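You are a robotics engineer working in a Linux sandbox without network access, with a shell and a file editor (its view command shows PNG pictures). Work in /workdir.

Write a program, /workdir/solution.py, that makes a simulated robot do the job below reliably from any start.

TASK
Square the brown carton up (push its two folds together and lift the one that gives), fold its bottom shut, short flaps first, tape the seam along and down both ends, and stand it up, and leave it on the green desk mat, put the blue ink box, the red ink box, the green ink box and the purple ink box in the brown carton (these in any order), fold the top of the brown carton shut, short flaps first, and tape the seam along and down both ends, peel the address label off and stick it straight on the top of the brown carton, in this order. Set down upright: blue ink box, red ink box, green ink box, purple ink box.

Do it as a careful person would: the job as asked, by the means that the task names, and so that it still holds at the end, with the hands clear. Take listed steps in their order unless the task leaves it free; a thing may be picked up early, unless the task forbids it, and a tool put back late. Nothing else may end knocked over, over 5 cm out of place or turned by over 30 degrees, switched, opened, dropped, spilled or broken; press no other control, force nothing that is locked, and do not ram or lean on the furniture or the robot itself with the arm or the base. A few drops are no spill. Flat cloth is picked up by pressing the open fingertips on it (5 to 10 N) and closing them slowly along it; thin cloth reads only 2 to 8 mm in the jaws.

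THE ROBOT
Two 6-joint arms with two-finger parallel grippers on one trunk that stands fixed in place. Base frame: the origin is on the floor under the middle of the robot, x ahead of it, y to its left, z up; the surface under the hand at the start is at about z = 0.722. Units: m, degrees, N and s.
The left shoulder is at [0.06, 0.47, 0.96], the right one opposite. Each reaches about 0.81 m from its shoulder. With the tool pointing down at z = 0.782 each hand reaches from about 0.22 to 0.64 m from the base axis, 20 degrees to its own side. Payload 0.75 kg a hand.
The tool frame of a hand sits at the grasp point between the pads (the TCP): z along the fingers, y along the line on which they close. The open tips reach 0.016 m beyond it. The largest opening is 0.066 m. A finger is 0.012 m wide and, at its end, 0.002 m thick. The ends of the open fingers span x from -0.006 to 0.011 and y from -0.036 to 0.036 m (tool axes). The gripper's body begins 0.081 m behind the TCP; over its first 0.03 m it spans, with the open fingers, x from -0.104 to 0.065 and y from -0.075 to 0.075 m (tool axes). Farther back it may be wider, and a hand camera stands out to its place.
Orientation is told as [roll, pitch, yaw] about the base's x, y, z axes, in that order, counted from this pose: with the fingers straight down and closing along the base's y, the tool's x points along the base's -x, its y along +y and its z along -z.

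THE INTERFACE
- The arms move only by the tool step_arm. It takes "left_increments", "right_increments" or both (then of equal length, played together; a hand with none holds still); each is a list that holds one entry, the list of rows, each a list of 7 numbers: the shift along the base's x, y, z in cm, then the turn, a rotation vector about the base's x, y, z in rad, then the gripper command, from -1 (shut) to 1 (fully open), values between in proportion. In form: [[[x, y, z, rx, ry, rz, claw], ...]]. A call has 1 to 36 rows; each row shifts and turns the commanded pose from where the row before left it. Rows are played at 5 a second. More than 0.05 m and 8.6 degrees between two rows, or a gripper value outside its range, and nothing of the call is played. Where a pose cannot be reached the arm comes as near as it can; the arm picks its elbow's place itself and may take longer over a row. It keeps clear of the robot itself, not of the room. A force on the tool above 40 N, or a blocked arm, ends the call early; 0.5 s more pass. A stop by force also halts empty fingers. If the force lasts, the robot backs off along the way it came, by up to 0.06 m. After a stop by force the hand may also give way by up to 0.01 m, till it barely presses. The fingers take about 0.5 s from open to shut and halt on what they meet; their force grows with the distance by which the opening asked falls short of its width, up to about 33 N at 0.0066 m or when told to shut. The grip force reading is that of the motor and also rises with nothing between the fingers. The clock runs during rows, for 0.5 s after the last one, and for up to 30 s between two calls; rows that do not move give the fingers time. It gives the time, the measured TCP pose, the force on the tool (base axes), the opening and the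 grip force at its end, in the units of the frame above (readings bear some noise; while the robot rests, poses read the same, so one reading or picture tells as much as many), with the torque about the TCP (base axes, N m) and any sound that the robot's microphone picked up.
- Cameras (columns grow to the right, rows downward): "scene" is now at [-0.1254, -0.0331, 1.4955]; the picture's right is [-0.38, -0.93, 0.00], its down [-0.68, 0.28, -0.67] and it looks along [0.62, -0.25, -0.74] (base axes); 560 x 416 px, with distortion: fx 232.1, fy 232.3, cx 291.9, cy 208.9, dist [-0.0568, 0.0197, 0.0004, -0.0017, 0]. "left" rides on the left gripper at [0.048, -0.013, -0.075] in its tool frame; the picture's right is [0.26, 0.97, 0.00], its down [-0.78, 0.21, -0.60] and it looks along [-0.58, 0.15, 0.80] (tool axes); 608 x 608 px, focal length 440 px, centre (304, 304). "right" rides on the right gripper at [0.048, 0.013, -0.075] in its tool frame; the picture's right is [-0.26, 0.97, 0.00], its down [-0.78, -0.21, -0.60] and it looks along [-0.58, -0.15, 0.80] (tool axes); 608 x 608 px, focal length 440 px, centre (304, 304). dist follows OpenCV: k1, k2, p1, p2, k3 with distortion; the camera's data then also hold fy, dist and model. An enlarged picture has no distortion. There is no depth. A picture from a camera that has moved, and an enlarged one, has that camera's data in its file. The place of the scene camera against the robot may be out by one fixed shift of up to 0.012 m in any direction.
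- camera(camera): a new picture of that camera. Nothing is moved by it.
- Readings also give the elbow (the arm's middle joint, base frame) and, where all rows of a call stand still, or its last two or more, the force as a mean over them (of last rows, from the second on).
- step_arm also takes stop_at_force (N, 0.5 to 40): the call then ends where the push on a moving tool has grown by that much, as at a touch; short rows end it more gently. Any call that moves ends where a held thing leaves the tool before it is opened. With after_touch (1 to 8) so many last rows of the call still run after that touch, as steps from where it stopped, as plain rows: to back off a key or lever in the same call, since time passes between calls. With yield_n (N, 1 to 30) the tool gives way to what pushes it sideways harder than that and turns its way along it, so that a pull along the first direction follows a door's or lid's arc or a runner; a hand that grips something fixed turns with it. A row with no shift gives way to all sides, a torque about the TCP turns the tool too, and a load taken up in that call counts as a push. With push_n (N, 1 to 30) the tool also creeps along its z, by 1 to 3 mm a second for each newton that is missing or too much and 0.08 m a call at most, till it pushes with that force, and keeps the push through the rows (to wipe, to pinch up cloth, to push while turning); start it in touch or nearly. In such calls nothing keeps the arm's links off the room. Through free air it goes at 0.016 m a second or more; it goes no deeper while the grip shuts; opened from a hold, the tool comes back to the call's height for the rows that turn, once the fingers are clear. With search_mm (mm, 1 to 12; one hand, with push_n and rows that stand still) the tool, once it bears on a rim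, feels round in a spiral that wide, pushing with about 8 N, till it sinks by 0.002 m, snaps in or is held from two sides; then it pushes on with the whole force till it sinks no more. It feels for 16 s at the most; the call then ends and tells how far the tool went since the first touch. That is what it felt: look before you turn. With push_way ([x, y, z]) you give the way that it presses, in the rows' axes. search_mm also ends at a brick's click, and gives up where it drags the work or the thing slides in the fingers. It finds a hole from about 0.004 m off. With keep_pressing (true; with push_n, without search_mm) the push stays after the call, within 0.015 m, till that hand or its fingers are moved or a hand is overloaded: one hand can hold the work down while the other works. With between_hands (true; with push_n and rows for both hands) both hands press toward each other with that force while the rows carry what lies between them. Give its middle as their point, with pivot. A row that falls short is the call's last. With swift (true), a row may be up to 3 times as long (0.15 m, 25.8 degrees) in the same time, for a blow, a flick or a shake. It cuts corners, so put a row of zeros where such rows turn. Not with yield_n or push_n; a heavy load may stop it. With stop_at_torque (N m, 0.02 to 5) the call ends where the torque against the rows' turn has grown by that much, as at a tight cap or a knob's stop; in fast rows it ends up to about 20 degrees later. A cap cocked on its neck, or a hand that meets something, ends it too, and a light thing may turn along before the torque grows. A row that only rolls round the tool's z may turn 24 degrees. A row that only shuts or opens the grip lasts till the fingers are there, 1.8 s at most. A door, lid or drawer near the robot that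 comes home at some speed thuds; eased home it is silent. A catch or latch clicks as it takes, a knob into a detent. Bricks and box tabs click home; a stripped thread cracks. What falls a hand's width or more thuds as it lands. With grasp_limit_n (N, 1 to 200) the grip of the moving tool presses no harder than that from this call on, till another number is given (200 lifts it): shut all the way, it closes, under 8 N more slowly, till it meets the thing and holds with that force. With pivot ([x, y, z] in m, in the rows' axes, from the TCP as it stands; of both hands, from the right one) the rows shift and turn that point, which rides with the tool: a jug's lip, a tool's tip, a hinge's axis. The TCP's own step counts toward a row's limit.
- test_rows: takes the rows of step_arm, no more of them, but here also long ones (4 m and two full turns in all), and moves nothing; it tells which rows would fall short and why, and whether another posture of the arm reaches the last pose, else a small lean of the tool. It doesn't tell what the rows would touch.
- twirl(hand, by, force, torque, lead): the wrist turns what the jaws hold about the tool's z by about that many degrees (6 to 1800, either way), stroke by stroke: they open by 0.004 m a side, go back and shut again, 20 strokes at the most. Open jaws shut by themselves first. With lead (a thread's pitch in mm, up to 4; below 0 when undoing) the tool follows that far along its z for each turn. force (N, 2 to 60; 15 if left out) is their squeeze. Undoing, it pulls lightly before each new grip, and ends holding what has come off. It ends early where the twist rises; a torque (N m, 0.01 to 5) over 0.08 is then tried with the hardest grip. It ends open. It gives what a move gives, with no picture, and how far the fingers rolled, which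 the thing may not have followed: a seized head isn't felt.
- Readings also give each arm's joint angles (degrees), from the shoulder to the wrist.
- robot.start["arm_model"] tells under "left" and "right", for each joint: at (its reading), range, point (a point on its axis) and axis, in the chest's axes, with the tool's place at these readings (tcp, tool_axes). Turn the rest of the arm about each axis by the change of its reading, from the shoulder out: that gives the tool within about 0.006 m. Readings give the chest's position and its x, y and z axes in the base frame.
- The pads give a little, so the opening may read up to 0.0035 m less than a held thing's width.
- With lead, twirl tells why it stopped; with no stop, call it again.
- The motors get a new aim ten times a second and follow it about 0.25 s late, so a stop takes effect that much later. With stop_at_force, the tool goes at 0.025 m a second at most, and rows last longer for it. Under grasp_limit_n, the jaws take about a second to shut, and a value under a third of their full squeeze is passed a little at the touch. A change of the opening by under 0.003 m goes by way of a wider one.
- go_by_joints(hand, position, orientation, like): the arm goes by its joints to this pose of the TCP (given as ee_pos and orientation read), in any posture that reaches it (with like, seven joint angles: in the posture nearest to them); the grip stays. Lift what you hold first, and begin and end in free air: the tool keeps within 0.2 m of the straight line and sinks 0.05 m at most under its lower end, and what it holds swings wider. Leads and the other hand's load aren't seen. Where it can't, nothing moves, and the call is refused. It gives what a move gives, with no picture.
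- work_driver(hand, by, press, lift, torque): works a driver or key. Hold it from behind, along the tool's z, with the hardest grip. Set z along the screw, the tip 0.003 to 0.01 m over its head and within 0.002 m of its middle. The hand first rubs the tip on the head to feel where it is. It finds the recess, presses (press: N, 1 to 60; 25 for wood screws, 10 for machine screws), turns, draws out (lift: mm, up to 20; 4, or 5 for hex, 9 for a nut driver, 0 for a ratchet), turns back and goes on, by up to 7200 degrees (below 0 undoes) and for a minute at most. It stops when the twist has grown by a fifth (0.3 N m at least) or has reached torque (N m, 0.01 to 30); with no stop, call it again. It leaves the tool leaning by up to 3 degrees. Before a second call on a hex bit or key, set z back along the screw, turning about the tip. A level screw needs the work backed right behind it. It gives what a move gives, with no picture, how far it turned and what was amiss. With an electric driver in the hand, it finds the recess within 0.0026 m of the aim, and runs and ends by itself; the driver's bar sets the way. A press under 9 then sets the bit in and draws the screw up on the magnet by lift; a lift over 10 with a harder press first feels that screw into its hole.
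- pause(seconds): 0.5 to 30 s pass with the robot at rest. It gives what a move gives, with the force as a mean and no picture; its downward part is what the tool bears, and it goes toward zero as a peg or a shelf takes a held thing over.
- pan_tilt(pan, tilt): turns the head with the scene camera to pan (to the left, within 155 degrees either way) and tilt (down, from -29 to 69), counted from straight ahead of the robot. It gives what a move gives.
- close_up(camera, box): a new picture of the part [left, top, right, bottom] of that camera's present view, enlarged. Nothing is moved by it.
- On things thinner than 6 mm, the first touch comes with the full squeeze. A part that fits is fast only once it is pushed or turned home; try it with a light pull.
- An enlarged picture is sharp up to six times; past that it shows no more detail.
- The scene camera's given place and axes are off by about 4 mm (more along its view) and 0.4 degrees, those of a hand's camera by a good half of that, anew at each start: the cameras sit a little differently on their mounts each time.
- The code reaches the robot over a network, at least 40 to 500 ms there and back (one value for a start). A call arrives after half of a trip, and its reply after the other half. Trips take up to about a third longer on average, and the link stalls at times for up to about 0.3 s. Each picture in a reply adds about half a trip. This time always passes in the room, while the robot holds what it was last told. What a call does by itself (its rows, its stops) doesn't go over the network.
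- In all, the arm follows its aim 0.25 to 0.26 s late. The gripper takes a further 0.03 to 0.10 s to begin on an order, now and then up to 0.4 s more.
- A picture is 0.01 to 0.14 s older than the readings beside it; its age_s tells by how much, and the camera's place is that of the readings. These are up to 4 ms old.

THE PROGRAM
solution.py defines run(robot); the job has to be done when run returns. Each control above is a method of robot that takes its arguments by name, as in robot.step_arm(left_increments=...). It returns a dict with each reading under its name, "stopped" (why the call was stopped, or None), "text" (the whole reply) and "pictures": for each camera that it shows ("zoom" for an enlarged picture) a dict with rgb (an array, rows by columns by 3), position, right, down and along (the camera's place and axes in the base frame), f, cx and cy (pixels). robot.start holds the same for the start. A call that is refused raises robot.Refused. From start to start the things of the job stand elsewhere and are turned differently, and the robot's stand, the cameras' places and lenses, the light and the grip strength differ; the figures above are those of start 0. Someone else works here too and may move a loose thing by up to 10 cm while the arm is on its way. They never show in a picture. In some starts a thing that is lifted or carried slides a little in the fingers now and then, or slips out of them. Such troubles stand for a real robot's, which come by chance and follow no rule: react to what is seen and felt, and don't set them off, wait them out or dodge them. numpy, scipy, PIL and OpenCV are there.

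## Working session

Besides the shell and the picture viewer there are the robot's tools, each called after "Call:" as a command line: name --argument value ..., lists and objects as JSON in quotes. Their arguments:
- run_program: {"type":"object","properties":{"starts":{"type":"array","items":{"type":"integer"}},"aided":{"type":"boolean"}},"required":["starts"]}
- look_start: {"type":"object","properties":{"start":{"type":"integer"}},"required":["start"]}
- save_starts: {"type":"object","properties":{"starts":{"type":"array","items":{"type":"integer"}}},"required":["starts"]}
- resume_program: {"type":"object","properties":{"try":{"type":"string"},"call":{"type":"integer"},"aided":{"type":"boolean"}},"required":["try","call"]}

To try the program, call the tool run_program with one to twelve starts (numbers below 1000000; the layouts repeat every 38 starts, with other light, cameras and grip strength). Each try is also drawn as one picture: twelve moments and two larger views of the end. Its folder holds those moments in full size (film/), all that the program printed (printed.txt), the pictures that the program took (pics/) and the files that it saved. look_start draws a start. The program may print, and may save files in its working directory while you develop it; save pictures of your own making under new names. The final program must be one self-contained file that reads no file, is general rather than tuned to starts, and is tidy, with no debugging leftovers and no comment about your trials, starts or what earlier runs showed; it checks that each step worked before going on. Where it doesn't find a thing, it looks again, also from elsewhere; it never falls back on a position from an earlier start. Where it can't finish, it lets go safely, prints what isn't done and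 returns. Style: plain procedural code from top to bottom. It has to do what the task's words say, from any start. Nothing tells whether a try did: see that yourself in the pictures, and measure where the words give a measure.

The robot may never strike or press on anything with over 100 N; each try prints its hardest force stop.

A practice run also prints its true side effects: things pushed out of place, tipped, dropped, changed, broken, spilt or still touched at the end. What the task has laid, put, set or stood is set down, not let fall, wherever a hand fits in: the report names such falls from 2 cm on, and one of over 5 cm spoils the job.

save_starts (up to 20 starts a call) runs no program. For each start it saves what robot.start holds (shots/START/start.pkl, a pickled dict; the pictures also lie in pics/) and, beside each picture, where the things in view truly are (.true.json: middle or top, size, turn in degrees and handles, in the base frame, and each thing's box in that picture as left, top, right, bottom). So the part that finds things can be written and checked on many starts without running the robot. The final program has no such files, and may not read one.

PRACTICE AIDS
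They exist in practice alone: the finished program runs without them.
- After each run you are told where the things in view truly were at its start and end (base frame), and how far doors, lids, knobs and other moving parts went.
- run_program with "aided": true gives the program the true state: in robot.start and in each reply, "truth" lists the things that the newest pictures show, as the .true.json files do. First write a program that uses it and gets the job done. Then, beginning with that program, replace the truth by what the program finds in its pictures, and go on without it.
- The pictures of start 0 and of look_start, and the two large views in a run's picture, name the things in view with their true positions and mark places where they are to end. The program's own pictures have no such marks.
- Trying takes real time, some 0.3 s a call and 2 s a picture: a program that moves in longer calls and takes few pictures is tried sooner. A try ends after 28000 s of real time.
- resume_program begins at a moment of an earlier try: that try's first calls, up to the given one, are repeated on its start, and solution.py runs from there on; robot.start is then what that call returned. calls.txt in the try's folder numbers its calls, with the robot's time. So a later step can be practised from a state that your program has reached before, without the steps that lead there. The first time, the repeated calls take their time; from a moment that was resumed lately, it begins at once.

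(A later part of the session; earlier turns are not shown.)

```bash
cd /workdir && wc -l src/*.py && cat src/90_run.py && cat src/60_carton.py
```

```text
   238 src/10_kin.py
   337 src/20_move.py
    97 src/25_plan.py
   270 src/30_see.py
   333 src/40_things.py
   110 src/45_find.py
   162 src/50_inks.py
   207 src/60_carton.py
   137 src/65_flaps.py
   218 src/70_tape.py
    97 src/75_pack.py
   108 src/80_label.py
    99 src/90_run.py
  2413 total
# ---------------------------------------------------------------- the job

def shut_bottom():
    place = np.array([min(W.spot[0], 0.44), max(W.spot[1], -0.12), MAT_Z])
    stand_carton(BOTTOM, place)
    debug("mark", "up")
    if flap_angles(LONG).max() < 25:
        fold_flaps(SHORT, (160, 160), (75, 75))
    debug("mark", "short")
    if abs(yaw_of(seam_of(W.carton)) - TAPING_YAW) > 9 or dist(W.carton.p[:2], place[:2]) > 0.04:
        carry(place, TAPING_YAW)
    debug("mark", "yaw")
    fold_long_flaps(37)


def tape_bottom():
    shut_bottom()
    tape_seam()


def stand_up():
    stand_carton(TOP, np.array([np.clip(W.spot[0], W.mat[0] - 0.04, W.mat[0] + 0.04), *W.mat[1:]]))
    drag_carton(W.spot, TAPING_YAW)


def shut_top():
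    """The ink boxes keep the left short flap from being bent until it stays, so the left hand holds it down."""
    keep_at_spot()
    if flap_angles(LONG).max() < 25:
        fold_flaps(LONG, (-105, -105), (-49, -49))
        fold_flaps(SHORT, (125, BRACING), (52, -90))
        debug("mark", "short2")
        pin_short_flap()
        if flap_angle("right", SHORT) < 75:
            release_flaps(SHORT, bend_flaps(SHORT, {"right": 160}))
        fold_in_turn("right", bend_flaps(LONG, {"right": 90}))
    fold_long_flaps(32)


def tape_top():
    shut_top()
    tape_seam()


def let_go():
    """Take the hands off the work, put down the gun or the ink box that they hold, and park them."""
    for hand in ("right", "left"):
        arm = W.arm[hand]
        if arm.load and arm.load.name != "label" and jaw_gap(hand) < 0.01:
            arm.load = None
        if not arm.load and jaw_gap(hand) > arm.gap + 0.001:
            set_jaws(hand, min(jaw_gap(hand) + 0.012, OPEN), grasp_limit_n=200)
        if np.abs(arm.q - PARKED[hand]).max() > 1:
            ease_off(hand)
    park(*(hand for hand in HANDS if not W.arm[hand].load))
    for hand, arm in W.arm.items():
        if arm.load and arm.load.name == "gun":
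            put_gun_back()
        elif arm.load and arm.load.name in INKS:
            set_ink_down(hand, [(p, yaw, 0.085) for p in free_places(0.04) for yaw in range(0, 360, 90)])
        park(hand)


def persist(step, tries=5):
    """Do a step of the job, from a fresh look at the desk; after a mishap, let go and begin it again."""
    for attempt in range(tries):
        try:
            if attempt:
                let_go()
            park(*HANDS)
            look_round()
            return step()
        except (Stuck, W.robot.Refused) as trouble:
            debug("trouble", trouble)
            if attempt == tries - 1:
                raise
            print("Beginning the step again:", trouble)


STEPS = [("square the carton up", square_up), ("fold its bottom shut", shut_bottom), ("tape its bottom", tape_bottom),
         ("stand it up", stand_up), ("open its top", spread_flaps), ("put the ink boxes in", pack_inks),
         ("fold its top shut", shut_top), ("tape its top", tape_top), ("stick the label on", stick_label),
         ("leave it on the mat", slide_onto_mat)]


def run(robot):
    to_do = list(STEPS)
    try:
        wake_up(robot)
        survey()
        while to_do:
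            persist(to_do[0][1])
            del to_do[0]
        park(*HANDS)
        print("The job is done.")
    except (Stuck, robot.Refused) as trouble:
        print("Stopped: %s. Not done: %s." % (trouble, "; ".join(name for name, _ in to_do) or "park the hands"))
        with suppress(Stuck, robot.Refused):
            let_go()
# ---------------------------------------------------------------- squaring and turning the carton

def best_pushes(goal, per_degree):
    """Straight pushes on the flat carton's rim (place, way, length), those first that bring it nearest to goal."""
    def room_at(centre, spin):
        return gap_to_blocks(np.column_stack([centre + rim @ turn(Z, spin).T, np.zeros(len(rim))]), fixed)

    def off_at(centre, spin, room):
        return np.hypot(dist(centre, aim), per_degree * wrap(yaw + spin - yaw_of(goal.R[:, 0]))) + 0.7 * max(0.05 - room, 0)

    middle, aim = (at_height(c.p + 0.07 * c.R[:, 0], 0.74) for c in (W.carton, goal))
    yaw = yaw_of(W.carton.R[:, 0])
    rim, along = (points @ turn(Z, yaw).T for points in outline(rectangle([0.345, 0.25]), 0.03))
    fixed, pushes = obstacles("desk", *CARTON), []
    room_now = room_at(middle, 0)
    for point, way, slant in [(*place, slant) for place in zip(rim, along) for slant in (-30, -15, 0, 15, 30)]:
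        way, centre, spin = turn(Z, 90 + slant) @ way, middle, 0.0
        for length in np.arange(0.015, 0.1, 0.015):
            lever = turn(Z, spin) @ point
            turned = 0.015 * np.cross(lever, way)[2] / (0.13 ** 2 + lever @ lever)
            centre, spin = centre + 0.015 * way - turned * np.cross(Z, lever), spin + np.degrees(turned)
            room = room_at(centre, spin)
            if abs(slant - spin) > 35 or room < min(0.02, room_now):
                break
            pushes.append((off_at(centre, spin, room), at_height(middle + point, MAT_Z), way, length))
    return [push[1:] for push in sorted(pushes, key=lambda push: push[0]) if push[0] < off_at(middle, 0, room_now) - 0.006]


def push_flat_carton(goal, per_degree, snags):
    """Slide the flat carton toward that place with a fingertip, but not from where it has snagged; False if no hand can."""
    def path_of(hand, point, way, length, lean, swing):
        R, start = leaning(yaw_of(way) + swing, lean), point - 0.018 * way
        return [pose(start + 0.07 * Z, R, 0.0), pose(start + 0.012 * Z), pose(point + (length - 0.005) * way + 0.003 * Z)]

    stances = ((0, 0), (0, 180), (20, 0), (25, 70), (25, -70), (38, 90), (38, -90))
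    pushes = [push for push in best_pushes(goal, per_degree) if all(dist(push[0], snag) > 0.04 for snag in snags)
              and push[0][0] > W.desk_front + 0.03 and min(dist(push[0][:2], p[:2]) for p in SHOULDER.values()) < 0.62]
    choices = [(*push, *stance) for push in pushes[:150] for stance in stances]
    options = [choose(path_of, {hand: choices}, ["desk", *CARTON], move_inks=False) for hand in HANDS]
    if not any(options):
        return False
    ways = max(filter(None, options), key=lambda ways: max(way.score for way in ways.values()))
    (hand, way), = ways.items()
    above, down, end = path_of(hand, *way.choice)
    before = W.carton
    go_to_start(ways)
    see_carton()
    if dist(W.carton.p, before.p) < 0.008 and move(hand, down):
        end = end.p + feel_ground(hand)[hand] * Z
        if not move(hand, pose(at_height(down.p, end[2] + MAT_Z - ground_at(down.p, -0.006))), pose(end), speed=0.05):
            snags.append(way.choice[0])
        shift(hand, 0.07 * Z - 0.015 * way.choice[1])
        see_carton()
    return True


def right_fold(skew):
    along = W.carton.R[:, 0]
    return at_height(W.carton.p, MAT_Z + 0.002) + 0.102 * along + 0.14 * (cos(skew) * along + sin(skew) * Z)


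def path_to_folds(hand, lean, roll, swing):
    """The right jaws stand a little open: the lower fingertip pushes the fold, the upper one holds it down later."""
    out = W.carton.R[:, 0] * (1 if hand == "right" else -1)
    R, gap = leaning(yaw_of(-out) + swing, lean, roll), 0.013 / sin(lean) * (hand == "right")
    tips = [right_fold(skew) for skew in range(2, 136, 19)] if gap else [at_height(W.carton.p, MAT_Z) + 0.102 * out]
    beside = at_height(tips[0], MAT_Z) + (0.018 if gap else 0.015) * out
    level = beside + 0.012 * out * (ground_at(beside, 0.006) != ground_at(beside, -0.006))
    return [pose(tip - to_lower_tip(R, gap), R, gap) for tip in (beside + 0.07 * Z, level + 0.01 * Z, *tips)]


SQUEEZES = {"left": [(lean, roll, swing) for lean, swing in ((45, 0), (41, 0), (49, 0), (49, 12)) for roll in (-90, 90)],
            "right": [(lean, roll, swing) for swing in (0, -15, -28) for lean in (30, 25, 36) for roll in (90, -90)]}


def squeeze_open(higher):
    """Push the flat carton's two folds together, lift the right one and bend the walls past square."""
    def squeeze(skew, push):
        way = unit(right_fold(skew) - stop)
        left.push, right.push = push * (way @ along) * along - 2 * Z, -1.15 * push * way
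        went = move_both({"left": [pose(stop)], "right": [pose(right_fold(skew) + to_tool + trim * Z)]}, 0.04, rest=2 * (skew < 10))
        debug("arc", False)
        return went

    paths = get_ready("square the carton", path_to_folds, SQUEEZES, see_carton, ["desk"], CARTON)
    left, right, along = W.arm["left"], W.arm["right"], W.carton.R[:, 0]
    move_both({hand: paths[hand][:2] for hand in HANDS})
    high, trim = feel_ground(*HANDS), higher - 0.001
    stop, to_tool = paths["left"][2].p + high["left"] * Z, high["right"] * Z - to_lower_tip(right.R, right.gap)
    if ground_at(paths["left"][1].p) < MAT_Z:  # The fingertip would catch on the mat's edge.
        move("left", pose(at_height(left.p, stop[2] + 0.007)), pose(stop - 0.008 * along + 0.007 * Z), speed=0.03)
    for _ in range(4):  # The fold only gives if it is pushed just between its two layers.
        relax(*HANDS)
        move_both({"left": [pose(stop - 0.008 * along)],
                   "right": [pose(right_fold(2) + to_tool + trim * Z + 0.01 * along)]}, 0.03, rest=1)
        squeeze(2, 1)
        squeeze(2, 8)
        error = (where("right")[0] - to_tool - right_fold(2))[2] - higher
        if abs(error) < 0.0008:
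            break
        trim -= 0.8 * error
    gave = all(squeeze(*step) for step in ((2, 13), (5, 17), (12, 18), (20, 18), (28, 16), (38, 12)))
    if not gave or dist(where("left")[0], where("right")[0] - to_tool) > 0.333:
        squeeze(20, 6)
        squeeze(3, 6)
        relax(*HANDS)
        move_both({hand: paths[hand][1::-1] for hand in HANDS}, 0.05)
        return
    for step in ((55, 7), (75, 5), (90, 4)):
        squeeze(*step)
    to_tool = at_height(to_tool, high["right"] - 0.005)
    for skew in (90, 100, 110, 120, 130, 120, 105, 95):
        right.push = -6 * sin(skew) ** 3 * Z - 2 * sin(skew) ** 4 * along
        move("right", pose(right_fold(skew) + to_tool), speed=0.05)
        debug("over", False)
        if skew == 90:
            relax("left")
            move("left", pose(stop - 0.03 * along + 0.03 * Z), pose(stop - 0.12 * along + 0.16 * Z))
        if skew == 130:
            wait(8)
    relax("right")
    move("right", pose(right_fold(85) + to_tool + 0.005 * Z), pose(right_fold(65) + to_tool + 0.04 * Z), speed=0.03)


def lies_handy():
    """Whether both hands have room at the flat carton's folds, the right one where its arm is stiff enough."""
    ways = choose(path_to_folds, SQUEEZES, ["desk"], CARTON)
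    return ways and min(way.room for way in ways.values()) > 0.46 and dist(right_fold(2)[:2], SHOULDER["right"][:2]) < 0.42


def square_up():
    lying, snags = turn(Z, -92) @ turn(X, -90), []
    goal = resting(W.carton, [max(min(0.4, W.mat[0] - 0.04), W.desk_front + 0.11, 0.35), max(-0.172, W.mat[1] + 0.06)], lying)
    for higher in (0, -0.0013, 0.0013, 0, -0.0026, 0.0026):
        make_room(footprint(W.carton), 0.025)
        make_room(np.array([[*W.spot, 0.17]]), 0.0)
        for _ in range(10):
            if lies_handy() or dist(W.carton.p, goal.p) < 0.01 and angle_between(W.carton.R, goal.R) < 3:
                break
            make_room(footprint(goal, resting(goal, (goal.p + W.carton.p) / 2, W.carton.R)), 0.05)
            if not any(push_flat_carton(goal, per_degree, snags) for per_degree in (0.0028, 0.008, 0.001)):
                break
        squeeze_open(higher)
        see_carton(others=[Record(**{**vars(W.carton), "skew": 80.0})])
        if W.carton.skew > 30:
            return
    raise Stuck("the carton does not open")


def seam_of(carton):
    """The way along the carton's seam from its left end to its right one."""
    return carton.R[:, 0] * np.sign(carton.R[:, 0] @ heading(-60))


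def carry(place, yaw, tumble=0):
    """Clamp the carton between both hands and set it down there, its seam along yaw, its near side rolled up by tumble."""
    def turning(share):
        seam = seam_of(W.carton)
        return turn(Z, share * wrap(yaw - yaw_of(seam))) @ turn(-seam, share * tumble)

    def path_of(hand, lean, side, offset):
        carton, seam = W.carton, seam_of(W.carton)
        end = seam if hand == "right" else -seam
        middle = middle_of(carton)
        out = turn(-seam, side - tumble / 2) @ Z
        R, reach = frame(-sin(lean) * end - cos(lean) * out, x=-out), (OUTSIDE[0] / 2 + 0.001) * end + offset * out
        last = resting(carton, place, turning(1) @ carton.R).p
        top = MAT_Z + 0.175 if tumble else middle[2] + (0.002 if W.packed else 0.02)
        stations = [(at_height(middle + t * (last - middle), top), turning(t)) for t in np.linspace(0, 1, 7)]
        return ([pose(middle + reach + 0.028 * end + 0.03 * out, R, OPEN), pose(middle + reach + 0.02 * end, R),
                 pose(middle + reach)]
                + [pose(p + spin @ reach, spin @ R) for p, spin in stations + [(last, turning(1))]]
                + [pose(last + turning(1) @ (reach + 0.025 * end))])

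    goal = resting(W.carton, place, turning(1) @ W.carton.R)
    goal.skew = 90.0
    make_room(footprint(goal, resting(goal, (place + W.carton.p) / 2, turning(0.5) @ W.carton.R)), 0.05)
    sides = (0, -10, 10, -20, -30) if tumble else (0, -20, 20, -40, -55)
    choices = [(lean, side, offset) for side in sides for lean in (56, 49, 63, 70) for offset in (0.012, 0.024)]
    if not tumble and not is_lying(W.carton) and flap_angles(SHORT).min() > 70:
        choices += [(lean, side, 0.03) for lean in (40, 32, 25) for side in (-20, -40, -55, -70)]
    paths = get_ready("turn the carton", path_of, dict.fromkeys(HANDS, choices), see_carton, ignore=CARTON)
    goal = resting(goal, place, turning(1) @ W.carton.R)
    move_both({hand: paths[hand][1:2] for hand in HANDS})
    settle(*HANDS)
    move_both({hand: paths[hand][2:3] for hand in HANDS}, speed=0.04)
    for i, share in enumerate([0, *np.linspace(0, 1, 7), 1], 2):
        squeeze = 8 * turning(share) @ seam_of(W.carton)
        W.arm["left"].push, W.arm["right"].push = squeeze, -squeeze
        move_both({hand: paths[hand][i:i + 1] for hand in HANDS}, speed=0.05, rest=3 * (i == 2))
        if i in (2, 6, 9, 10): debug("carry")
    relax(*HANDS)
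    move_both({hand: paths[hand][-1:] for hand in HANDS}, speed=0.03)
    know_carton(goal)
    see_carton(others=[resting(goal, place, goal.R @ turn(X, way)) for way in (-90, 90) if tumble])


def stand_carton(end_up, place):
    """Roll the carton over, a quarter turn at a time, until that end is up."""
    for _ in range(5):
        if not is_lying(W.carton) and upper_end(W.carton) == end_up:
            return
        if not -102 < yaw_of(seam_of(W.carton)) < -68:
            carry(W.spot, ROLLING_YAW)
        points = W.carton.R[:, 2] * (1 if end_up == TOP else -1)
        carry(place, ROLLING_YAW, -90 if points[0] > 0.3 else 90)
    raise Stuck("the carton does not stand")
```

```bash
cd /workdir && cat src/65_flaps.py && cat src/75_pack.py
```

```text
# ---------------------------------------------------------------- the flaps

BRACING = 20  # Pushed only this far, and near its hinge, a flap stays stiff and keeps the carton from sliding.


def flap_angles(sides):
    return W.carton.flaps[upper_end(W.carton), list(sides)]


def side_of(hand, sides):
    """Which of two opposite sides is that hand's."""
    return sorted(sides, key=lambda side: hinge_of(W.carton, TOP, side)[0][1])[hand == "left"]


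def flap_angle(hand, sides):
    return flap_angles([side_of(hand, sides)])[0]


def bend_flaps(sides, goals, look_again=lambda: None):
    """With a fingertip, bend each hand's flap to its angle (outward if negative); gives the ways back."""
    def on_flap(hand, angle, lean, swing, roll):
        hinge, out, up = hinge_of(W.carton, upper_end(W.carton), side[hand])
        depth = 0.045 if goals[hand] == BRACING else 0.0275 if goals[hand] > 100 else 0.023 if way > 0 else 0.0145
        along, lean = np.cross(out, up), min(lean, np.interp(angle, [0, 90, 135, 165], [50, 42, 20, 12]))
        touch = turn(along, way * max(way * angle, 24 - way * lean))  # At first the finger's slope meets the flap's edge.
        p = hinge + FLAP * turn(along, angle) @ up + touch @ ((CARD_THICKNESS / 2 + 0.0037 * way) * out - depth * up)
        return pose(p, frame(sin(swing) * along - cos(swing) * turn(along, -lean) @ up, y=roll * out), 0.0)

    def first_angle(hand):
        angle = flap_angle(hand, sides)
        return min(angle, 0) if way > 0 and angle < 36 else angle  # A nearly upright flap is hard to measure.

    def angles_of(hand):
        first, last = min(way * first_angle(each) for each in goals), max(way * goal for goal in goals.values())
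        return way * np.clip(np.linspace(first, last, int((last - first) / 9) + 2), way * first_angle(hand), way * goals[hand])

    def path_of(hand, *choice):
        angles = angles_of(hand)
        path = [on_flap(hand, angle, *choice) for angle in (angles[0] - 18 * way, *angles)]
        beside = path[0].p + 0.02 * (angles[0] * way < -20) * hinge_of(W.carton, TOP, side[hand])[1]
        return [pose(beside + 0.06 * Z, path[0].R, 0.0), pose(beside, path[0].R)] + path[1:]

    side, way = {hand: side_of(hand, sides) for hand in goals}, np.sign(max(goals.values()))
    leans = (50, 35, 22, 12) if way > 0 else (0, -15, 15)
    choices = [(lean, swing, roll) for lean in leans for swing in (0, 20, -20, 35, -35, 48, -48) for roll in (1, -1)]
    paths = get_ready("bend the flaps", path_of, dict.fromkeys(goals, choices), look_again, ["walls", SHORT], [sides])
    move_both({hand: path[:1] for hand, path in paths.items()})
    settle(*paths)
    move_both({hand: path[1:3] for hand, path in paths.items()}, speed=0.06)
    for i in range(3, min(map(len, paths.values()))):
        normals = {}
        for hand in paths:
            _, out, up = hinge_of(W.carton, upper_end(W.carton), side[hand])
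            normals[hand] = -way * turn(np.cross(out, up), angles_of(hand)[i - 2]) @ out
        for _ in range(2):
            for hand in paths:
                push_along(hand, normals[hand], 15 if sides == LONG else 9)
            went = move_both({hand: path[i:i + 1] for hand, path in paths.items()}, speed=0.04)
            behind = {hand: path[i].p - where(hand)[0] for hand, path in paths.items()}
            debug("flaps", False)
            if not went or max(map(np.linalg.norm, behind.values())) > 0.04:
                relax(*paths)
                move_both({hand: [away(hand, 0.08 * Z)] for hand in paths}, speed=0.06)
                raise Stuck("the flaps do not give")
            if max(behind[hand] @ normals[hand] for hand in paths) < 0.008:
                break
    move_both({hand: [pose()] for hand in paths})
    debug("flaps")
    ways_back = {hand: [aim for aim, angle in zip(path[2:], angles_of(hand)) if angle / goals[hand] > 0.42][::-1]
                 for hand, path in paths.items()}
    W.carton.flaps[upper_end(W.carton), list(side.values())] = [-8 if goal == BRACING else 0.58 * goal for goal in goals.values()]
    know_carton(W.carton)
    return ways_back


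def release_flaps(sides, ways_back):
    """Give the creases time to set, then follow the flaps as they spring back."""
    wait(15)
    relax(*ways_back)
    move_both(ways_back, speed=0.05)
    outward = 0.02 * np.sign(flap_angles(sides).max())
    move_both({hand: [away(hand, outward * hinge_of(W.carton, TOP, side_of(hand, sides))[1] + 0.08 * Z)] for hand in ways_back})


def see_flaps(sides):
    """See how far two flaps have sprung back, and that the carton has kept its place."""
    before = W.carton.p
    if sides == SHORT:
        park("left")
    see_carton(sides)
    if dist(W.carton.p, before) > 0.04:
        raise Stuck("the carton has slid away")


def fold_flaps(sides, goals, least):
    """Bend the left and the right one of two flaps to these angles, until they keep the least ones."""
    for _ in range(4):
        if all((flap_angle(hand, sides) - angle) * goals[0] >= 0 for hand, angle in zip(HANDS, least)):
            return
        release_flaps(sides, bend_flaps(sides, dict(zip(HANDS, goals)), see_carton))
        see_flaps(sides)
    raise Stuck("the carton's flaps spring back")


def pin_short_flap():
    """Lay the left fingers on the left short flap and on its hinge, which holds both the flap and the carton down."""
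    def path_of(hand, swing, lean, roll):
        seam = seam_of(W.carton)
        R, p = leaning(yaw_of(seam) - swing, lean, roll), on_seam(0.188, 0) + 0.018 * np.cross(Z, seam)
        return [pose(p + 0.06 * Z, R, 0.0), pose(p + 0.025 * Z), pose(p)]

    choices = [(swing, lean, roll) for roll in (0, 180) for lean in (62, 65) for swing in (20, 10, 28)]
    _, near, down = get_ready("hold the flap", path_of, {"left": choices}, see_carton, ["walls"], [SHORT])["left"]
    move("left", near)
    settle("left")
    move("left", down, speed=0.04)
    W.arm["left"].push = -28 * Z
    move("left", down, rest=2)
    debug("flaps")


def fold_in_turn(first, ways_back):
    """The first hand has shut its long flap; it holds the carton down by it while the other hand shuts the other."""
    W.arm[first].push = -26 * Z - 3 * hinge_of(W.carton, TOP, side_of(first, LONG))[1]
    move(first, pose(), rest=1)
    ease_off(other(first))
    release_flaps(LONG, ways_back | bend_flaps(LONG, {other(first): 90}))
    see_flaps(LONG)


def fold_long_flaps(least):
    """Fold the long flaps; stiff ones in turn, as the carton slides toward the one that gives first."""
    if flap_angles(LONG).min() < least:
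        first = "right" if flap_angle("right", LONG) >= least else "left"
        fold_in_turn(first, bend_flaps(LONG, {first: 90, other(first): BRACING}, see_carton))
    if flap_angles(LONG).min() < least:
        raise Stuck("the carton's flaps spring back")
# ---------------------------------------------------------------- packing

def drag_carton(place, yaw):
    """Pinch a long flap of the open carton and draw it to that place, with its seam along yaw."""
    def path_of(hand, side, lean, roll):
        hinge, out, up = hinge_of(W.carton, TOP, side)
        seam, bent = yaw_of(seam_of(W.carton)), turn(np.cross(out, up), W.carton.flaps[TOP, side])
        grip, R = hinge + bent @ ((FLAP - 0.016) * up + CARD_THICKNESS / 2 * out), bent @ leaning(seam, lean, roll)
        stations = [(at_height(t * (place - W.carton.p), 0), turn(Z, t * (yaw - seam))) for t in np.linspace(0, 1, 5)]
        return ([pose(grip + 0.05 * bent @ up, R, 0.035)]
                + [pose(W.carton.p + by + spin @ (grip - W.carton.p), spin @ R) for by, spin in stations])

    for _ in range(4):
        if dist(W.carton.p[:2], place[:2]) < 0.01 and abs(yaw_of(seam_of(W.carton)) - yaw) < 4:
            return
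        goal = resting(W.carton, place, turn(Z, yaw - yaw_of(seam_of(W.carton))) @ W.carton.R)
        make_room(footprint(goal), 0.03)
        choices = [(side, lean, roll) for lean in (0, -20, 20, -35, 35) for side in LONG for roll in (0, 180)]
        hand = "right" if choose(path_of, {"right": choices}, ignore=CARTON) else "left"
        _, down, *onward = get_ready("draw the carton round", path_of, {hand: choices}, see_carton, ignore=CARTON)[hand]
        move(hand, down, speed=0.06)
        set_jaws(hand, 0.0)
        move(hand, *onward, speed=0.04, spin_speed=15, rest=1)
        debug("carry")
        set_jaws(hand, 0.035)
        shift(hand, -0.07 * W.arm[hand].R[:, 2])
        know_carton(goal)
        see_carton()
    raise Stuck("the carton does not follow")


def keep_at_spot():
    """Bring the upright carton back to the work spot if it has strayed."""
    p, askew = W.carton.p[:2], abs(yaw_of(seam_of(W.carton)) - TAPING_YAW)
    if dist(p, W.spot[:2]) > 0.028 or askew > 9 or dist(p, SHOULDER["right"][:2]) > 0.543:
        (carry if flap_angles(LONG).min() > 25 else drag_carton)(W.spot, TAPING_YAW)


def handiest_ink(names):
    names = sorted(names, key=lambda name: W.inks[name].p[1])
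    return max(names, key=lambda name: (can_take_ink("right", name, (0,)) > 0.3, can_take_ink("left", name) > 0.3))


def spread_flaps():
    """Bend the top flaps outward, so that a hand fits between them; first move the ink boxes that they would cut off."""
    keep_at_spot()
    spread = Record(**{**vars(W.carton), "flaps": np.array([[90] * 4, [-55] * 4])})
    if W.spot[1] - W.mat[1] > 0.05:
        names = set(INKS)
        while names:
            name = handiest_ink(names)
            bring_ink(name, "right", (0,), panels(spread))
            names.remove(name)
    else:
        make_room(footprint(spread), 0.04)
    fold_flaps(SHORT, (-85, -55), (-34, -22))
    fold_flaps(LONG, (-105, -105), (-49, -49))


def pack_ink(name):
    """Stand an ink box in the carton: two go between the short bottom flaps and two on the left one."""
    bring_ink(name, "right", (0,))
    take_ink("right", name, (0,))
    see_carton()
    seam, middle = seam_of(W.carton), at_height(middle_of(W.carton), MAT_Z + INK[2] / 2)
    places = [middle + along * seam + across * np.cross(Z, seam) + layers * CARD_THICKNESS * Z
              for along, layers in ((0.005, 1), (-0.046, 2)) for across in (0.02, -0.033)]
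    place = next(p for p in places if all(dist(p, W.inks[packed].p) > 0.03 for packed in W.packed))
    set_ink_down("right", [(place, yaw_of(seam) + yaw, 0.17) for yaw in (90, -90, 83, -83, 97, -97)])
    W.packed.append(name)
    see_ink(name, place, hand="right")


def pack_inks():
    while len(W.packed) < len(INKS):
        keep_at_spot()
        pack_ink(handiest_ink(set(INKS) - set(W.packed)))


def slide_onto_mat():
    """Push the shut carton by its left end until it is wholly on the mat."""
    def path_of(hand, lean, roll):
        seam = seam_of(W.carton)
        length = min(np.arange(0, 0.1, 0.004), key=lambda by: max(overhang(W.carton.p + by * seam, yaw_of(seam)), -0.012))
        p = on_seam(OUTSIDE[0], -0.04)
        return [pose(p - 0.03 * seam + 0.04 * Z, leaning(yaw_of(seam), lean, roll), OPEN), pose(p - 0.02 * seam), pose(p + length * seam)]

    for _ in range(3):
        if overhang(W.carton.p, yaw_of(seam_of(W.carton))) < -0.003:
            return
        choices = [(lean, roll) for roll in (0, 180) for lean in (49, 56, 42, 35)]
        path = get_ready("slide the carton", path_of, {"left": choices}, see_carton, ignore=CARTON)["left"]
        move("left", *path, speed=0.04)
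        move("left", path[1], path[0])
        know_carton(placed(W.carton, [*(path[2].p - on_seam(OUTSIDE[0], 0))[:2], 0]))
        see_carton()
    raise Stuck("the carton juts out over the mat")
```

```bash
cd /workdir && cat src/25_plan.py src/45_find.py src/50_inks.py
```

```text
# ---------------------------------------------------------------- choosing how to hold the hands

def is_busy(hand):
    return W.arm[hand].push.any()


def room_along(hand, steps, touching, ignore, enough):
    """The room (1 is ample, 0 is none) that the joints and the fixed things leave, and that the ink boxes leave."""
    angles = np.array([q for q, _ in steps])
    room = min(1.0, joint_room(angles) / 8, (angles[:, 2].min() - 22) / 12, (np.abs(angles[:, 4]).min() - 8) / 10)
    loose = [name for name in W.inks if name not in (*touching, *W.packed)]
    inks, ink_room = [b for name in loose for b in W.blocks[name]], 1.0
    for_body, for_fingers = obstacles(*ignore, *loose), obstacles(*ignore, *loose, *touching)
    mate = W.arm[other(hand)]
    mate_balls = arm_balls(other(hand), mate.q, mate.gap) if is_busy(other(hand)) and "arm" not in ignore else None
    for q, gap in steps[::-1]:
        if room <= enough:
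            break
        whole = arm_balls(hand, q, gap)
        room = min(room, gap_to_blocks(arm_balls(hand, q, load=False), for_body) / 0.012,
                   gap_to_blocks(whole, for_fingers) / 0.008)
        if mate_balls is not None:
            room = min(room, gap_between(whole, mate_balls) / 0.015)
        ink_room = min(ink_room, gap_to_blocks(whole, inks) / 0.01)
    return room, ink_room


def ways_for(hand, path_of, choices, touching, ignore, count, move_inks):
    """The best few of the choices (which come best liked first), each with its joint steps."""
    ways = []
    for rank, choice in enumerate(choices):
        path, dislike = path_of(hand, *choice), 0.3 * rank / len(choices)
        worst = ways[-1].score + dislike if len(ways) == count else 0.0
        if worst > 0.9:
            break
        for q in postures(hand, path[0].p, path[0].R):
            steps = straight_steps({hand: path}, 0.15, 50.0, {hand: Record(q=q, **vars(path[0]))})
            if steps:
                room, ink_room = room_along(hand, steps[hand], touching, ignore, max(worst, 0.0))
                room = min(room, max(ink_room, 0.45 * room) if move_inks else ink_room)
                if room > 0:
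                    score = room - dislike - 0.0005 * np.abs(q - W.arm[hand].q)[3:].max()
                    ways.append(Record(choice=choice, steps=steps[hand], room=room, score=score))
        ways = sorted(ways, key=lambda way: -way.score)[:count]
    return ways


def choose(path_of, choices, touching=(), ignore=(), move_inks=True):
    """For one or both hands, the choice whose path (path_of(hand, *choice)) has most room; None if none has any."""
    count = 1 if len(choices) == 1 else 6
    ways = {hand: ways_for(hand, path_of, choices[hand], touching, ignore, count, move_inks) for hand in choices}
    if not all(ways.values()):
        return None
    if len(ways) == 1:
        return {hand: ways[hand][0] for hand in ways}
    for hand in HANDS:
        for way in ways[hand]:
            way.balls = [arm_balls(hand, *way.steps[i]) for i in np.linspace(0, len(way.steps) - 1, 5).astype(int)]

    def score(pair):
        apart = min(gap_between(a, b) for a, b in zip(pair[0].balls, pair[1].balls))
        return min(pair[0].score, pair[1].score, apart / 0.025) + 0.1 * (pair[0].score + pair[1].score) * (apart > 0)

    best = max(product(ways["left"], ways["right"]), key=score)
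    return dict(zip(HANDS, best)) if score(best) > 0 else None


def go_to_start(ways):
    """Take the hands to where their ways begin; an idle hand makes way."""
    for hand, way in ways.items():
        q, gap = way.steps[0]
        mate = W.arm[other(hand)]
        in_the_way = gap_between(arm_balls(hand, q, gap), arm_balls(other(hand), mate.q, mate.gap)) < 0.04
        if not is_busy(other(hand)) and (len(ways) == 1 or hand == "left" and in_the_way):
            park(other(hand))
        travel(hand, q, None if W.arm[hand].load else gap)


def get_ready(task, path_of, choices, look_again, touching=(), ignore=(), move_inks=True):
    """Bring the hands to the start of their best paths, and give these paths as a fresh look shows them."""
    for _ in range(6):
        ways = choose(path_of, choices, touching, ignore, move_inks)
        if ways is None:
            raise Stuck("there is no room to " + task)
        swept = np.vstack([arm_balls(hand, *step) for hand, way in ways.items() for step in way.steps])
        if move_inks and make_room(swept, 0.004, touching):
            continue
        planned = {hand: path_of(hand, *way.choice)[0] for hand, way in ways.items()}
        go_to_start(ways)
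        look_again()
        paths = {hand: path_of(hand, *way.choice) for hand, way in ways.items()}
        if all(dist(aim.p, paths[hand][0].p) < 0.012 and angle_between(aim.R, paths[hand][0].R) < 8
               for hand, aim in planned.items()):
            if any(dist(aim.p, W.arm[hand].p) > 0.012 for hand, aim in planned.items()):  # They made way for the look.
                go_to_start(ways)
            return paths
    raise Stuck("things keep moving before I can " + task)
# ---------------------------------------------------------------- looking for things

DESK_RADIUS = 0.55
ROLLING_YAW, TAPING_YAW = -76, -34  # How the seam has to run for the hands to roll the carton over, and to tape it.


def views_of(near, radius, hand):
    """Pictures of a place, first from a hand that is over it; then, with the arms aside, of the whole desk."""
    if hand:
        yield hand_look(hand), radius / 2
    yield look(near, radius), radius
    free = [hand for hand in HANDS if not W.arm[hand].load and not W.arm[hand].push.any()]
    park(*free, *(hand for hand, arm in W.arm.items() if arm.load and arm.load.name == "label"))
    yield look(near, radius + 0.1), radius + 0.1
    yield look(W.mat, DESK_RADIUS), DESK_RADIUS + dist(near[:2], W.mat[:2])
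    for hand in free:
        for q in viewing_postures(hand, near, 2):
            travel(hand, q)
            wait(0.5)
            yield hand_look(hand), radius + 0.15
        park(hand)


def search(what, find, near, radius, hand=None):
    for view, reach in views_of(near, radius, hand):
        found = find(view, near, reach)
        if found:
            return found
    raise Stuck("%s is not to be found" % what)


def see_gun(near, radius=0.18, hand=None):
    know_gun(search("the tape gun", find_gun, near, radius, hand))


def see_label(near, radius=0.15):
    know_label(search("the address label", find_label, near, radius))


def see_ink(name, near, radius=0.1, hand=None):
    def find(view, near, radius):
        return find_ink(view, name, near, radius)

    ink = search("the %s ink box" % name, find, near, radius, hand)
    if name in W.inks:
        known = yaw_of(W.inks[name].R[:, 0])
        ink.R = turn(Z, known + wrap(yaw_of(ink.R[:, 0]) - known, 90))
    if name not in W.packed:
        ink.p[2] = ground_at(ink.p) + INK[2] / 2
    know_ink(name, ink)


def see_carton(flaps=(), others=()):
    """Find the carton anew, with the angles of these flaps; it may also be like one of the others."""
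    def find(view, near, radius):
        match = carton_matcher(view)
        for far, seen, slack in ((False, 0.3, 0.035), (True, 0.55, 0.05 if radius < 0.3 else 0.075)):
            fits = [fit_carton(match, guess, flaps, far) for guess in (W.carton, *others)]
            carton, quality = min(fits, key=lambda fit: fit[1].cost)
            if quality.seen > seen and quality.wrong < slack and quality.missed < slack:
                return carton
        return None

    middle = np.mean([b.centre for carton in (W.carton, *others) for b in panels(carton)], 0)
    know_carton(search("the carton", find, middle, 0.23))


def overhang(p, yaw):
    """How far the carton would jut out over the mat's edge at that place, with its seam along yaw."""
    reach = np.abs((p - W.mat) @ turn(Z, W.mat_yaw)) + np.abs(turn(Z, yaw - W.mat_yaw)) @ OUTSIDE / 2
    return (reach[:2] - MAT_SIZE / 2).max()


def work_spot():
    """A place that both arms reach well: on the mat or, failing that, a short push along the seam from there."""
    on_mat = [p for p in W.mat + np.array(grid(np.arange(-0.03, 0.03, 0.002), np.arange(-0.1, 0.1, 0.004), (0,), 0))[:, :3]
              if overhang(p, TAPING_YAW) < -0.009]
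    spots = [(p - push * heading(TAPING_YAW), push) for p in on_mat for push in np.arange(0, 0.12, 0.005)]

    def unhandy(p, push):
        beyond = max(dist(p[:2], SHOULDER["left"][:2]) - 0.722, dist(p[:2], SHOULDER["right"][:2]) - 0.531, 0)
        return 100 * beyond + 5 * push + dist(p[:2], (0.41, -0.12))

    return min(spots, key=lambda spot: unhandy(*spot))[0]


def look_round():
    """See where all the things of the job are now."""
    flaps = range(4) if not is_lying(W.carton) and abs(wrap(yaw_of(W.carton.R[:, 0]) - TAPING_YAW, 180)) < 25 else ()
    try:
        see_carton(flaps)
    except Stuck:  # It may have fallen over.
        see_carton(range(4), [resting(W.carton, W.carton.p + way * np.cross(W.carton.R[:, 0], Z) / 800,
                                      W.carton.R @ turn(X, way)) for way in (-90, 90)])
    see_gun(*((W.gun.p,) if W.gun else (W.mat, DESK_RADIUS)))
    for name in INKS:
        if name not in W.packed:
            see_ink(name, *((W.inks[name].p,) if name in W.inks else (at_height(W.mat, MAT_Z + INK[2] / 2), DESK_RADIUS)))


def survey():
    """Find all the things of the job, and choose where to work."""
    W.inks, W.packed, W.gun = {}, [], None
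    know_carton(search("the flat carton", lambda view, *_: find_flat_carton(view), W.mat, DESK_RADIUS))
    W.desk_front, W.desk_left = find_desk_edges(W.backdrop.view)
    look_round()
    see_label(W.mat, DESK_RADIUS)
    del W.blocks["unknown"]
    W.gun_home = W.gun_left = W.gun
    W.spot = work_spot()
# ---------------------------------------------------------------- the ink boxes

INK_GRIP = INK[2] / 2 - 0.0155  # The fingertips hold a box this far above its middle.
INK_LEANS = (0, 15, -15, 30, -30, 42)


def ink_grips(hand, leans):
    """Ways to hold an ink box: the quarter turns from its x axis, the lean and the opening."""
    return {hand: [(quarters, lean, gap) for gap in (OPEN, 0.055) for lean in leans for quarters in range(4)]}


def path_to_ink(name):
    def path_of(hand, quarters, lean, gap):
        ink = W.inks[name]
        R, p = leaning(yaw_of(ink.R[:, 0]) + 90 * quarters, lean), ink.p + INK_GRIP * Z
        return [pose(p + 0.07 * Z, R, gap), pose(p + 0.03 * Z, R), pose(p)]

    return path_of


def can_take_ink(hand, name, leans=INK_LEANS, later=()):
    """The room that the hand has to take the ink box, also when some blocks come later."""
    W.blocks["later"] = list(later)
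    ways = choose(path_to_ink(name), ink_grips(hand, leans), [name], move_inks=False)
    del W.blocks["later"]
    return ways[hand].room if ways else 0.0


def could_take_ink(hand, name, leans, later, place, yaw):
    """The room that the hand would have to take the ink box if it stood there."""
    load, W.arm[hand].load = W.arm[hand].load, None
    know_ink(name, Record(p=place, R=turn(Z, yaw)))
    room = can_take_ink(hand, name, leans, later)
    W.arm[hand].load = load
    del W.inks[name], W.blocks[name]
    return room


def holds_ink(hand):
    return 0.036 < jaw_gap(hand) < 0.05


def take_ink(hand, name, leans=INK_LEANS):
    for _ in range(3):
        above, near, down = get_ready("take the %s ink box" % name, path_to_ink(name), ink_grips(hand, leans),
                                      lambda: see_ink(name, W.inks[name].p, hand=hand), [name], move_inks=False)[hand]
        move(hand, near)
        settle(hand)
        if move(hand, down, speed=0.05):
            set_jaws(hand, 0.0, grasp_limit_n=20)
            if holds_ink(hand):
                p, R = where(hand)
                ink = W.inks.pop(name)
                centre = (ink.p - p) @ R * [1, 0, 1]
                balls = np.column_stack([centre + 0.0125 * CORNER_SIGNS @ ink.R.T @ R, np.full(8, 0.011)])
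                W.arm[hand].load = Record(name=name, mass=0.08, centre=centre, balls=balls, contact=centre)
                del W.blocks[name]
                return shift(hand, 0.07 * Z)
            set_jaws(hand, above.gap)
        move(hand, above)
    raise Stuck("the %s ink box cannot be gripped" % name)


def set_ink_down(hand, places):
    """Stand the held ink box at one of these places: its middle, the tool's yaw and the height to come down from."""
    arm = W.arm[hand]
    name, held, centre = arm.load.name, turn(Z, 90 - yaw_of(arm.R[:, 1])) @ arm.R, arm.load.centre

    def path_of(hand, place, yaw, height):
        R = turn(Z, yaw) @ held
        p = place - R @ centre
        return [pose(p + height * Z, R, INK[0]), pose(p + 0.02 * Z), pose(p, gap=0.049)]

    ways = None
    for first in range(0, len(places), 24):
        more = choose(path_of, {hand: places[first:first + 24]}, W.packed, move_inks=False)
        if more and (ways is None or more[hand].room > ways[hand].room):
            ways = more
        if ways and ways[hand].room > 0.6:
            break
    if ways is None:
        raise Stuck("there is no room to set the %s ink box down" % name)
    place, yaw, _ = ways[hand].choice
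    above, near, down = path_of(hand, *ways[hand].choice)
    go_to_start(ways)
    if not holds_ink(hand):
        raise Stuck("the %s ink box is not carried over" % name)
    settle(hand)
    if move(hand, near, speed=0.06):
        settle(hand)
        move(hand, pose(down.p - 0.001 * Z), speed=0.02, rest=1)
    arm.load = None
    know_ink(name, Record(p=place, R=turn(Z, yaw)))
    set_jaws(hand, down.gap, grasp_limit_n=200)
    move(hand, pose(at_height(arm.p, max(arm.p[2], above.p[2]))), speed=0.06)


def free_places(room):
    """Places on the desk for the middle of an ink box, with that much room round it."""
    places = [np.array([x, y, 0]) for x in np.arange(max(W.desk_front + 0.035, 0.26), W.mat[0] + 0.12, 0.011)
              for y in np.arange(W.desk_left - 0.035, W.mat[1] - 0.2, -0.015)]
    places = [at_height(p, ground_at(p) + INK[2] / 2) for p in places]
    return [p for p in places if gap_to_blocks(np.array([[*p, 0], [*(p + 0.04 * Z), 0]]), obstacles("desk")) > room]


def bring_ink(name, taker, leans=INK_LEANS, later=()):
    """Move an ink box, with either hand, until the taker can take it with one of these leans."""
    def unhandy(p):
        beyond = {hand: max(dist(p[:2], SHOULDER[hand][:2]) - 0.54, 0) for hand in HANDS}
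        room = gap_to_blocks(np.array([[*p, 0], [*(p + 0.11 * Z), 0.02]]), obstacles("desk") + list(later) * (giver == taker))
        return 2 * beyond[taker] + 0.3 * beyond[giver] + 5 * max(beyond[giver] - far, 0) - min(room, 0.1)

    for _ in range(4):
        if can_take_ink(taker, name, leans, later) > 0.3:
            return
        giver = taker if can_take_ink(taker, name) > 0.3 else other(taker)
        take_ink(giver, name, (30, -30, 15, -15, 42, 0))
        far = 0.03 + 0.2 * np.linalg.norm(W.arm[giver].R[:2, 2])
        spots = [(p, yaw) for p in sorted(free_places(0.04), key=unhandy)[:60:2] for yaw in (0, 30, 60)]
        for wanted in ((leans, later), (INK_LEANS, ())):
            good = list(islice((spot for spot in spots if could_take_ink(taker, name, *wanted, *spot) > 0.7), 12))
            if good:
                break
        set_ink_down(giver, [(p, yaw + 90 * i, 0.085) for p, yaw in good + spots for i in range(4)])
        see_ink(name, W.inks[name].p, hand=giver)


def put_aside(name, keep_clear):
    """Move an ink box away from these balls, after those that hem it in; False if there is no better place."""
    def room_at(p):
        return gap_between(np.array([[*p, 0.03]]), keep_clear)

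    def better_places():
        places = sorted(free_places(0.03), key=lambda p: 0.05 * p[0] - p[1] - 3 * min(room_at(p), 0.01))
        return [p for p in places[:20] if room_at(p) > room + 0.012], places

    room = room_at(W.inks[name].p)
    if not better_places()[0]:
        return False
    apart = {n: dist(W.inks[n].p, W.inks[name].p) for n in W.inks if n not in W.packed}
    near = [n for n in sorted(apart, key=apart.get) if apart[n] < 0.13]
    while name in near:
        first = next((n for hand in HANDS for n in near if can_take_ink(hand, n) > 0.3), name)
        near.remove(first)
        bring_ink(first, "left")
        take_ink("left", first)
        set_ink_down("left", [(p, yaw, 0.085) for p in sum(better_places(), []) for yaw in (0, 180, -20, 160, -45, 135, -90, 90)])
        see_ink(first, W.inks[first].p, hand="left")
    return room_at(W.inks[name].p) > room + 0.008


def make_room(balls, margin, except_for=()):
    """Put aside the ink boxes that are within margin of these balls; tells whether any was moved."""
    loose, balls = [name for name in INKS if name in W.inks and name not in (*W.packed, *except_for)], balls + [0, 0, 0, margin]
    return any([gap_to_blocks(balls, W.blocks[name]) < 0 and put_aside(name, balls) for name in loose])


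def footprint(*cartons):
    """Points, at the height of the ink boxes, that lie under these cartons."""
    shares = np.array(grid(np.linspace(-1, 1, 7), np.linspace(-1, 1, 3), (0,), 0))[:, :3]
    points = np.vstack([b.centre + (shares * b.half) @ b.axes.T for carton in cartons for b in panels(carton)])
    return np.column_stack([points[:, :2], np.full(len(points), MAT_Z + 0.03), np.zeros(len(points))])
```

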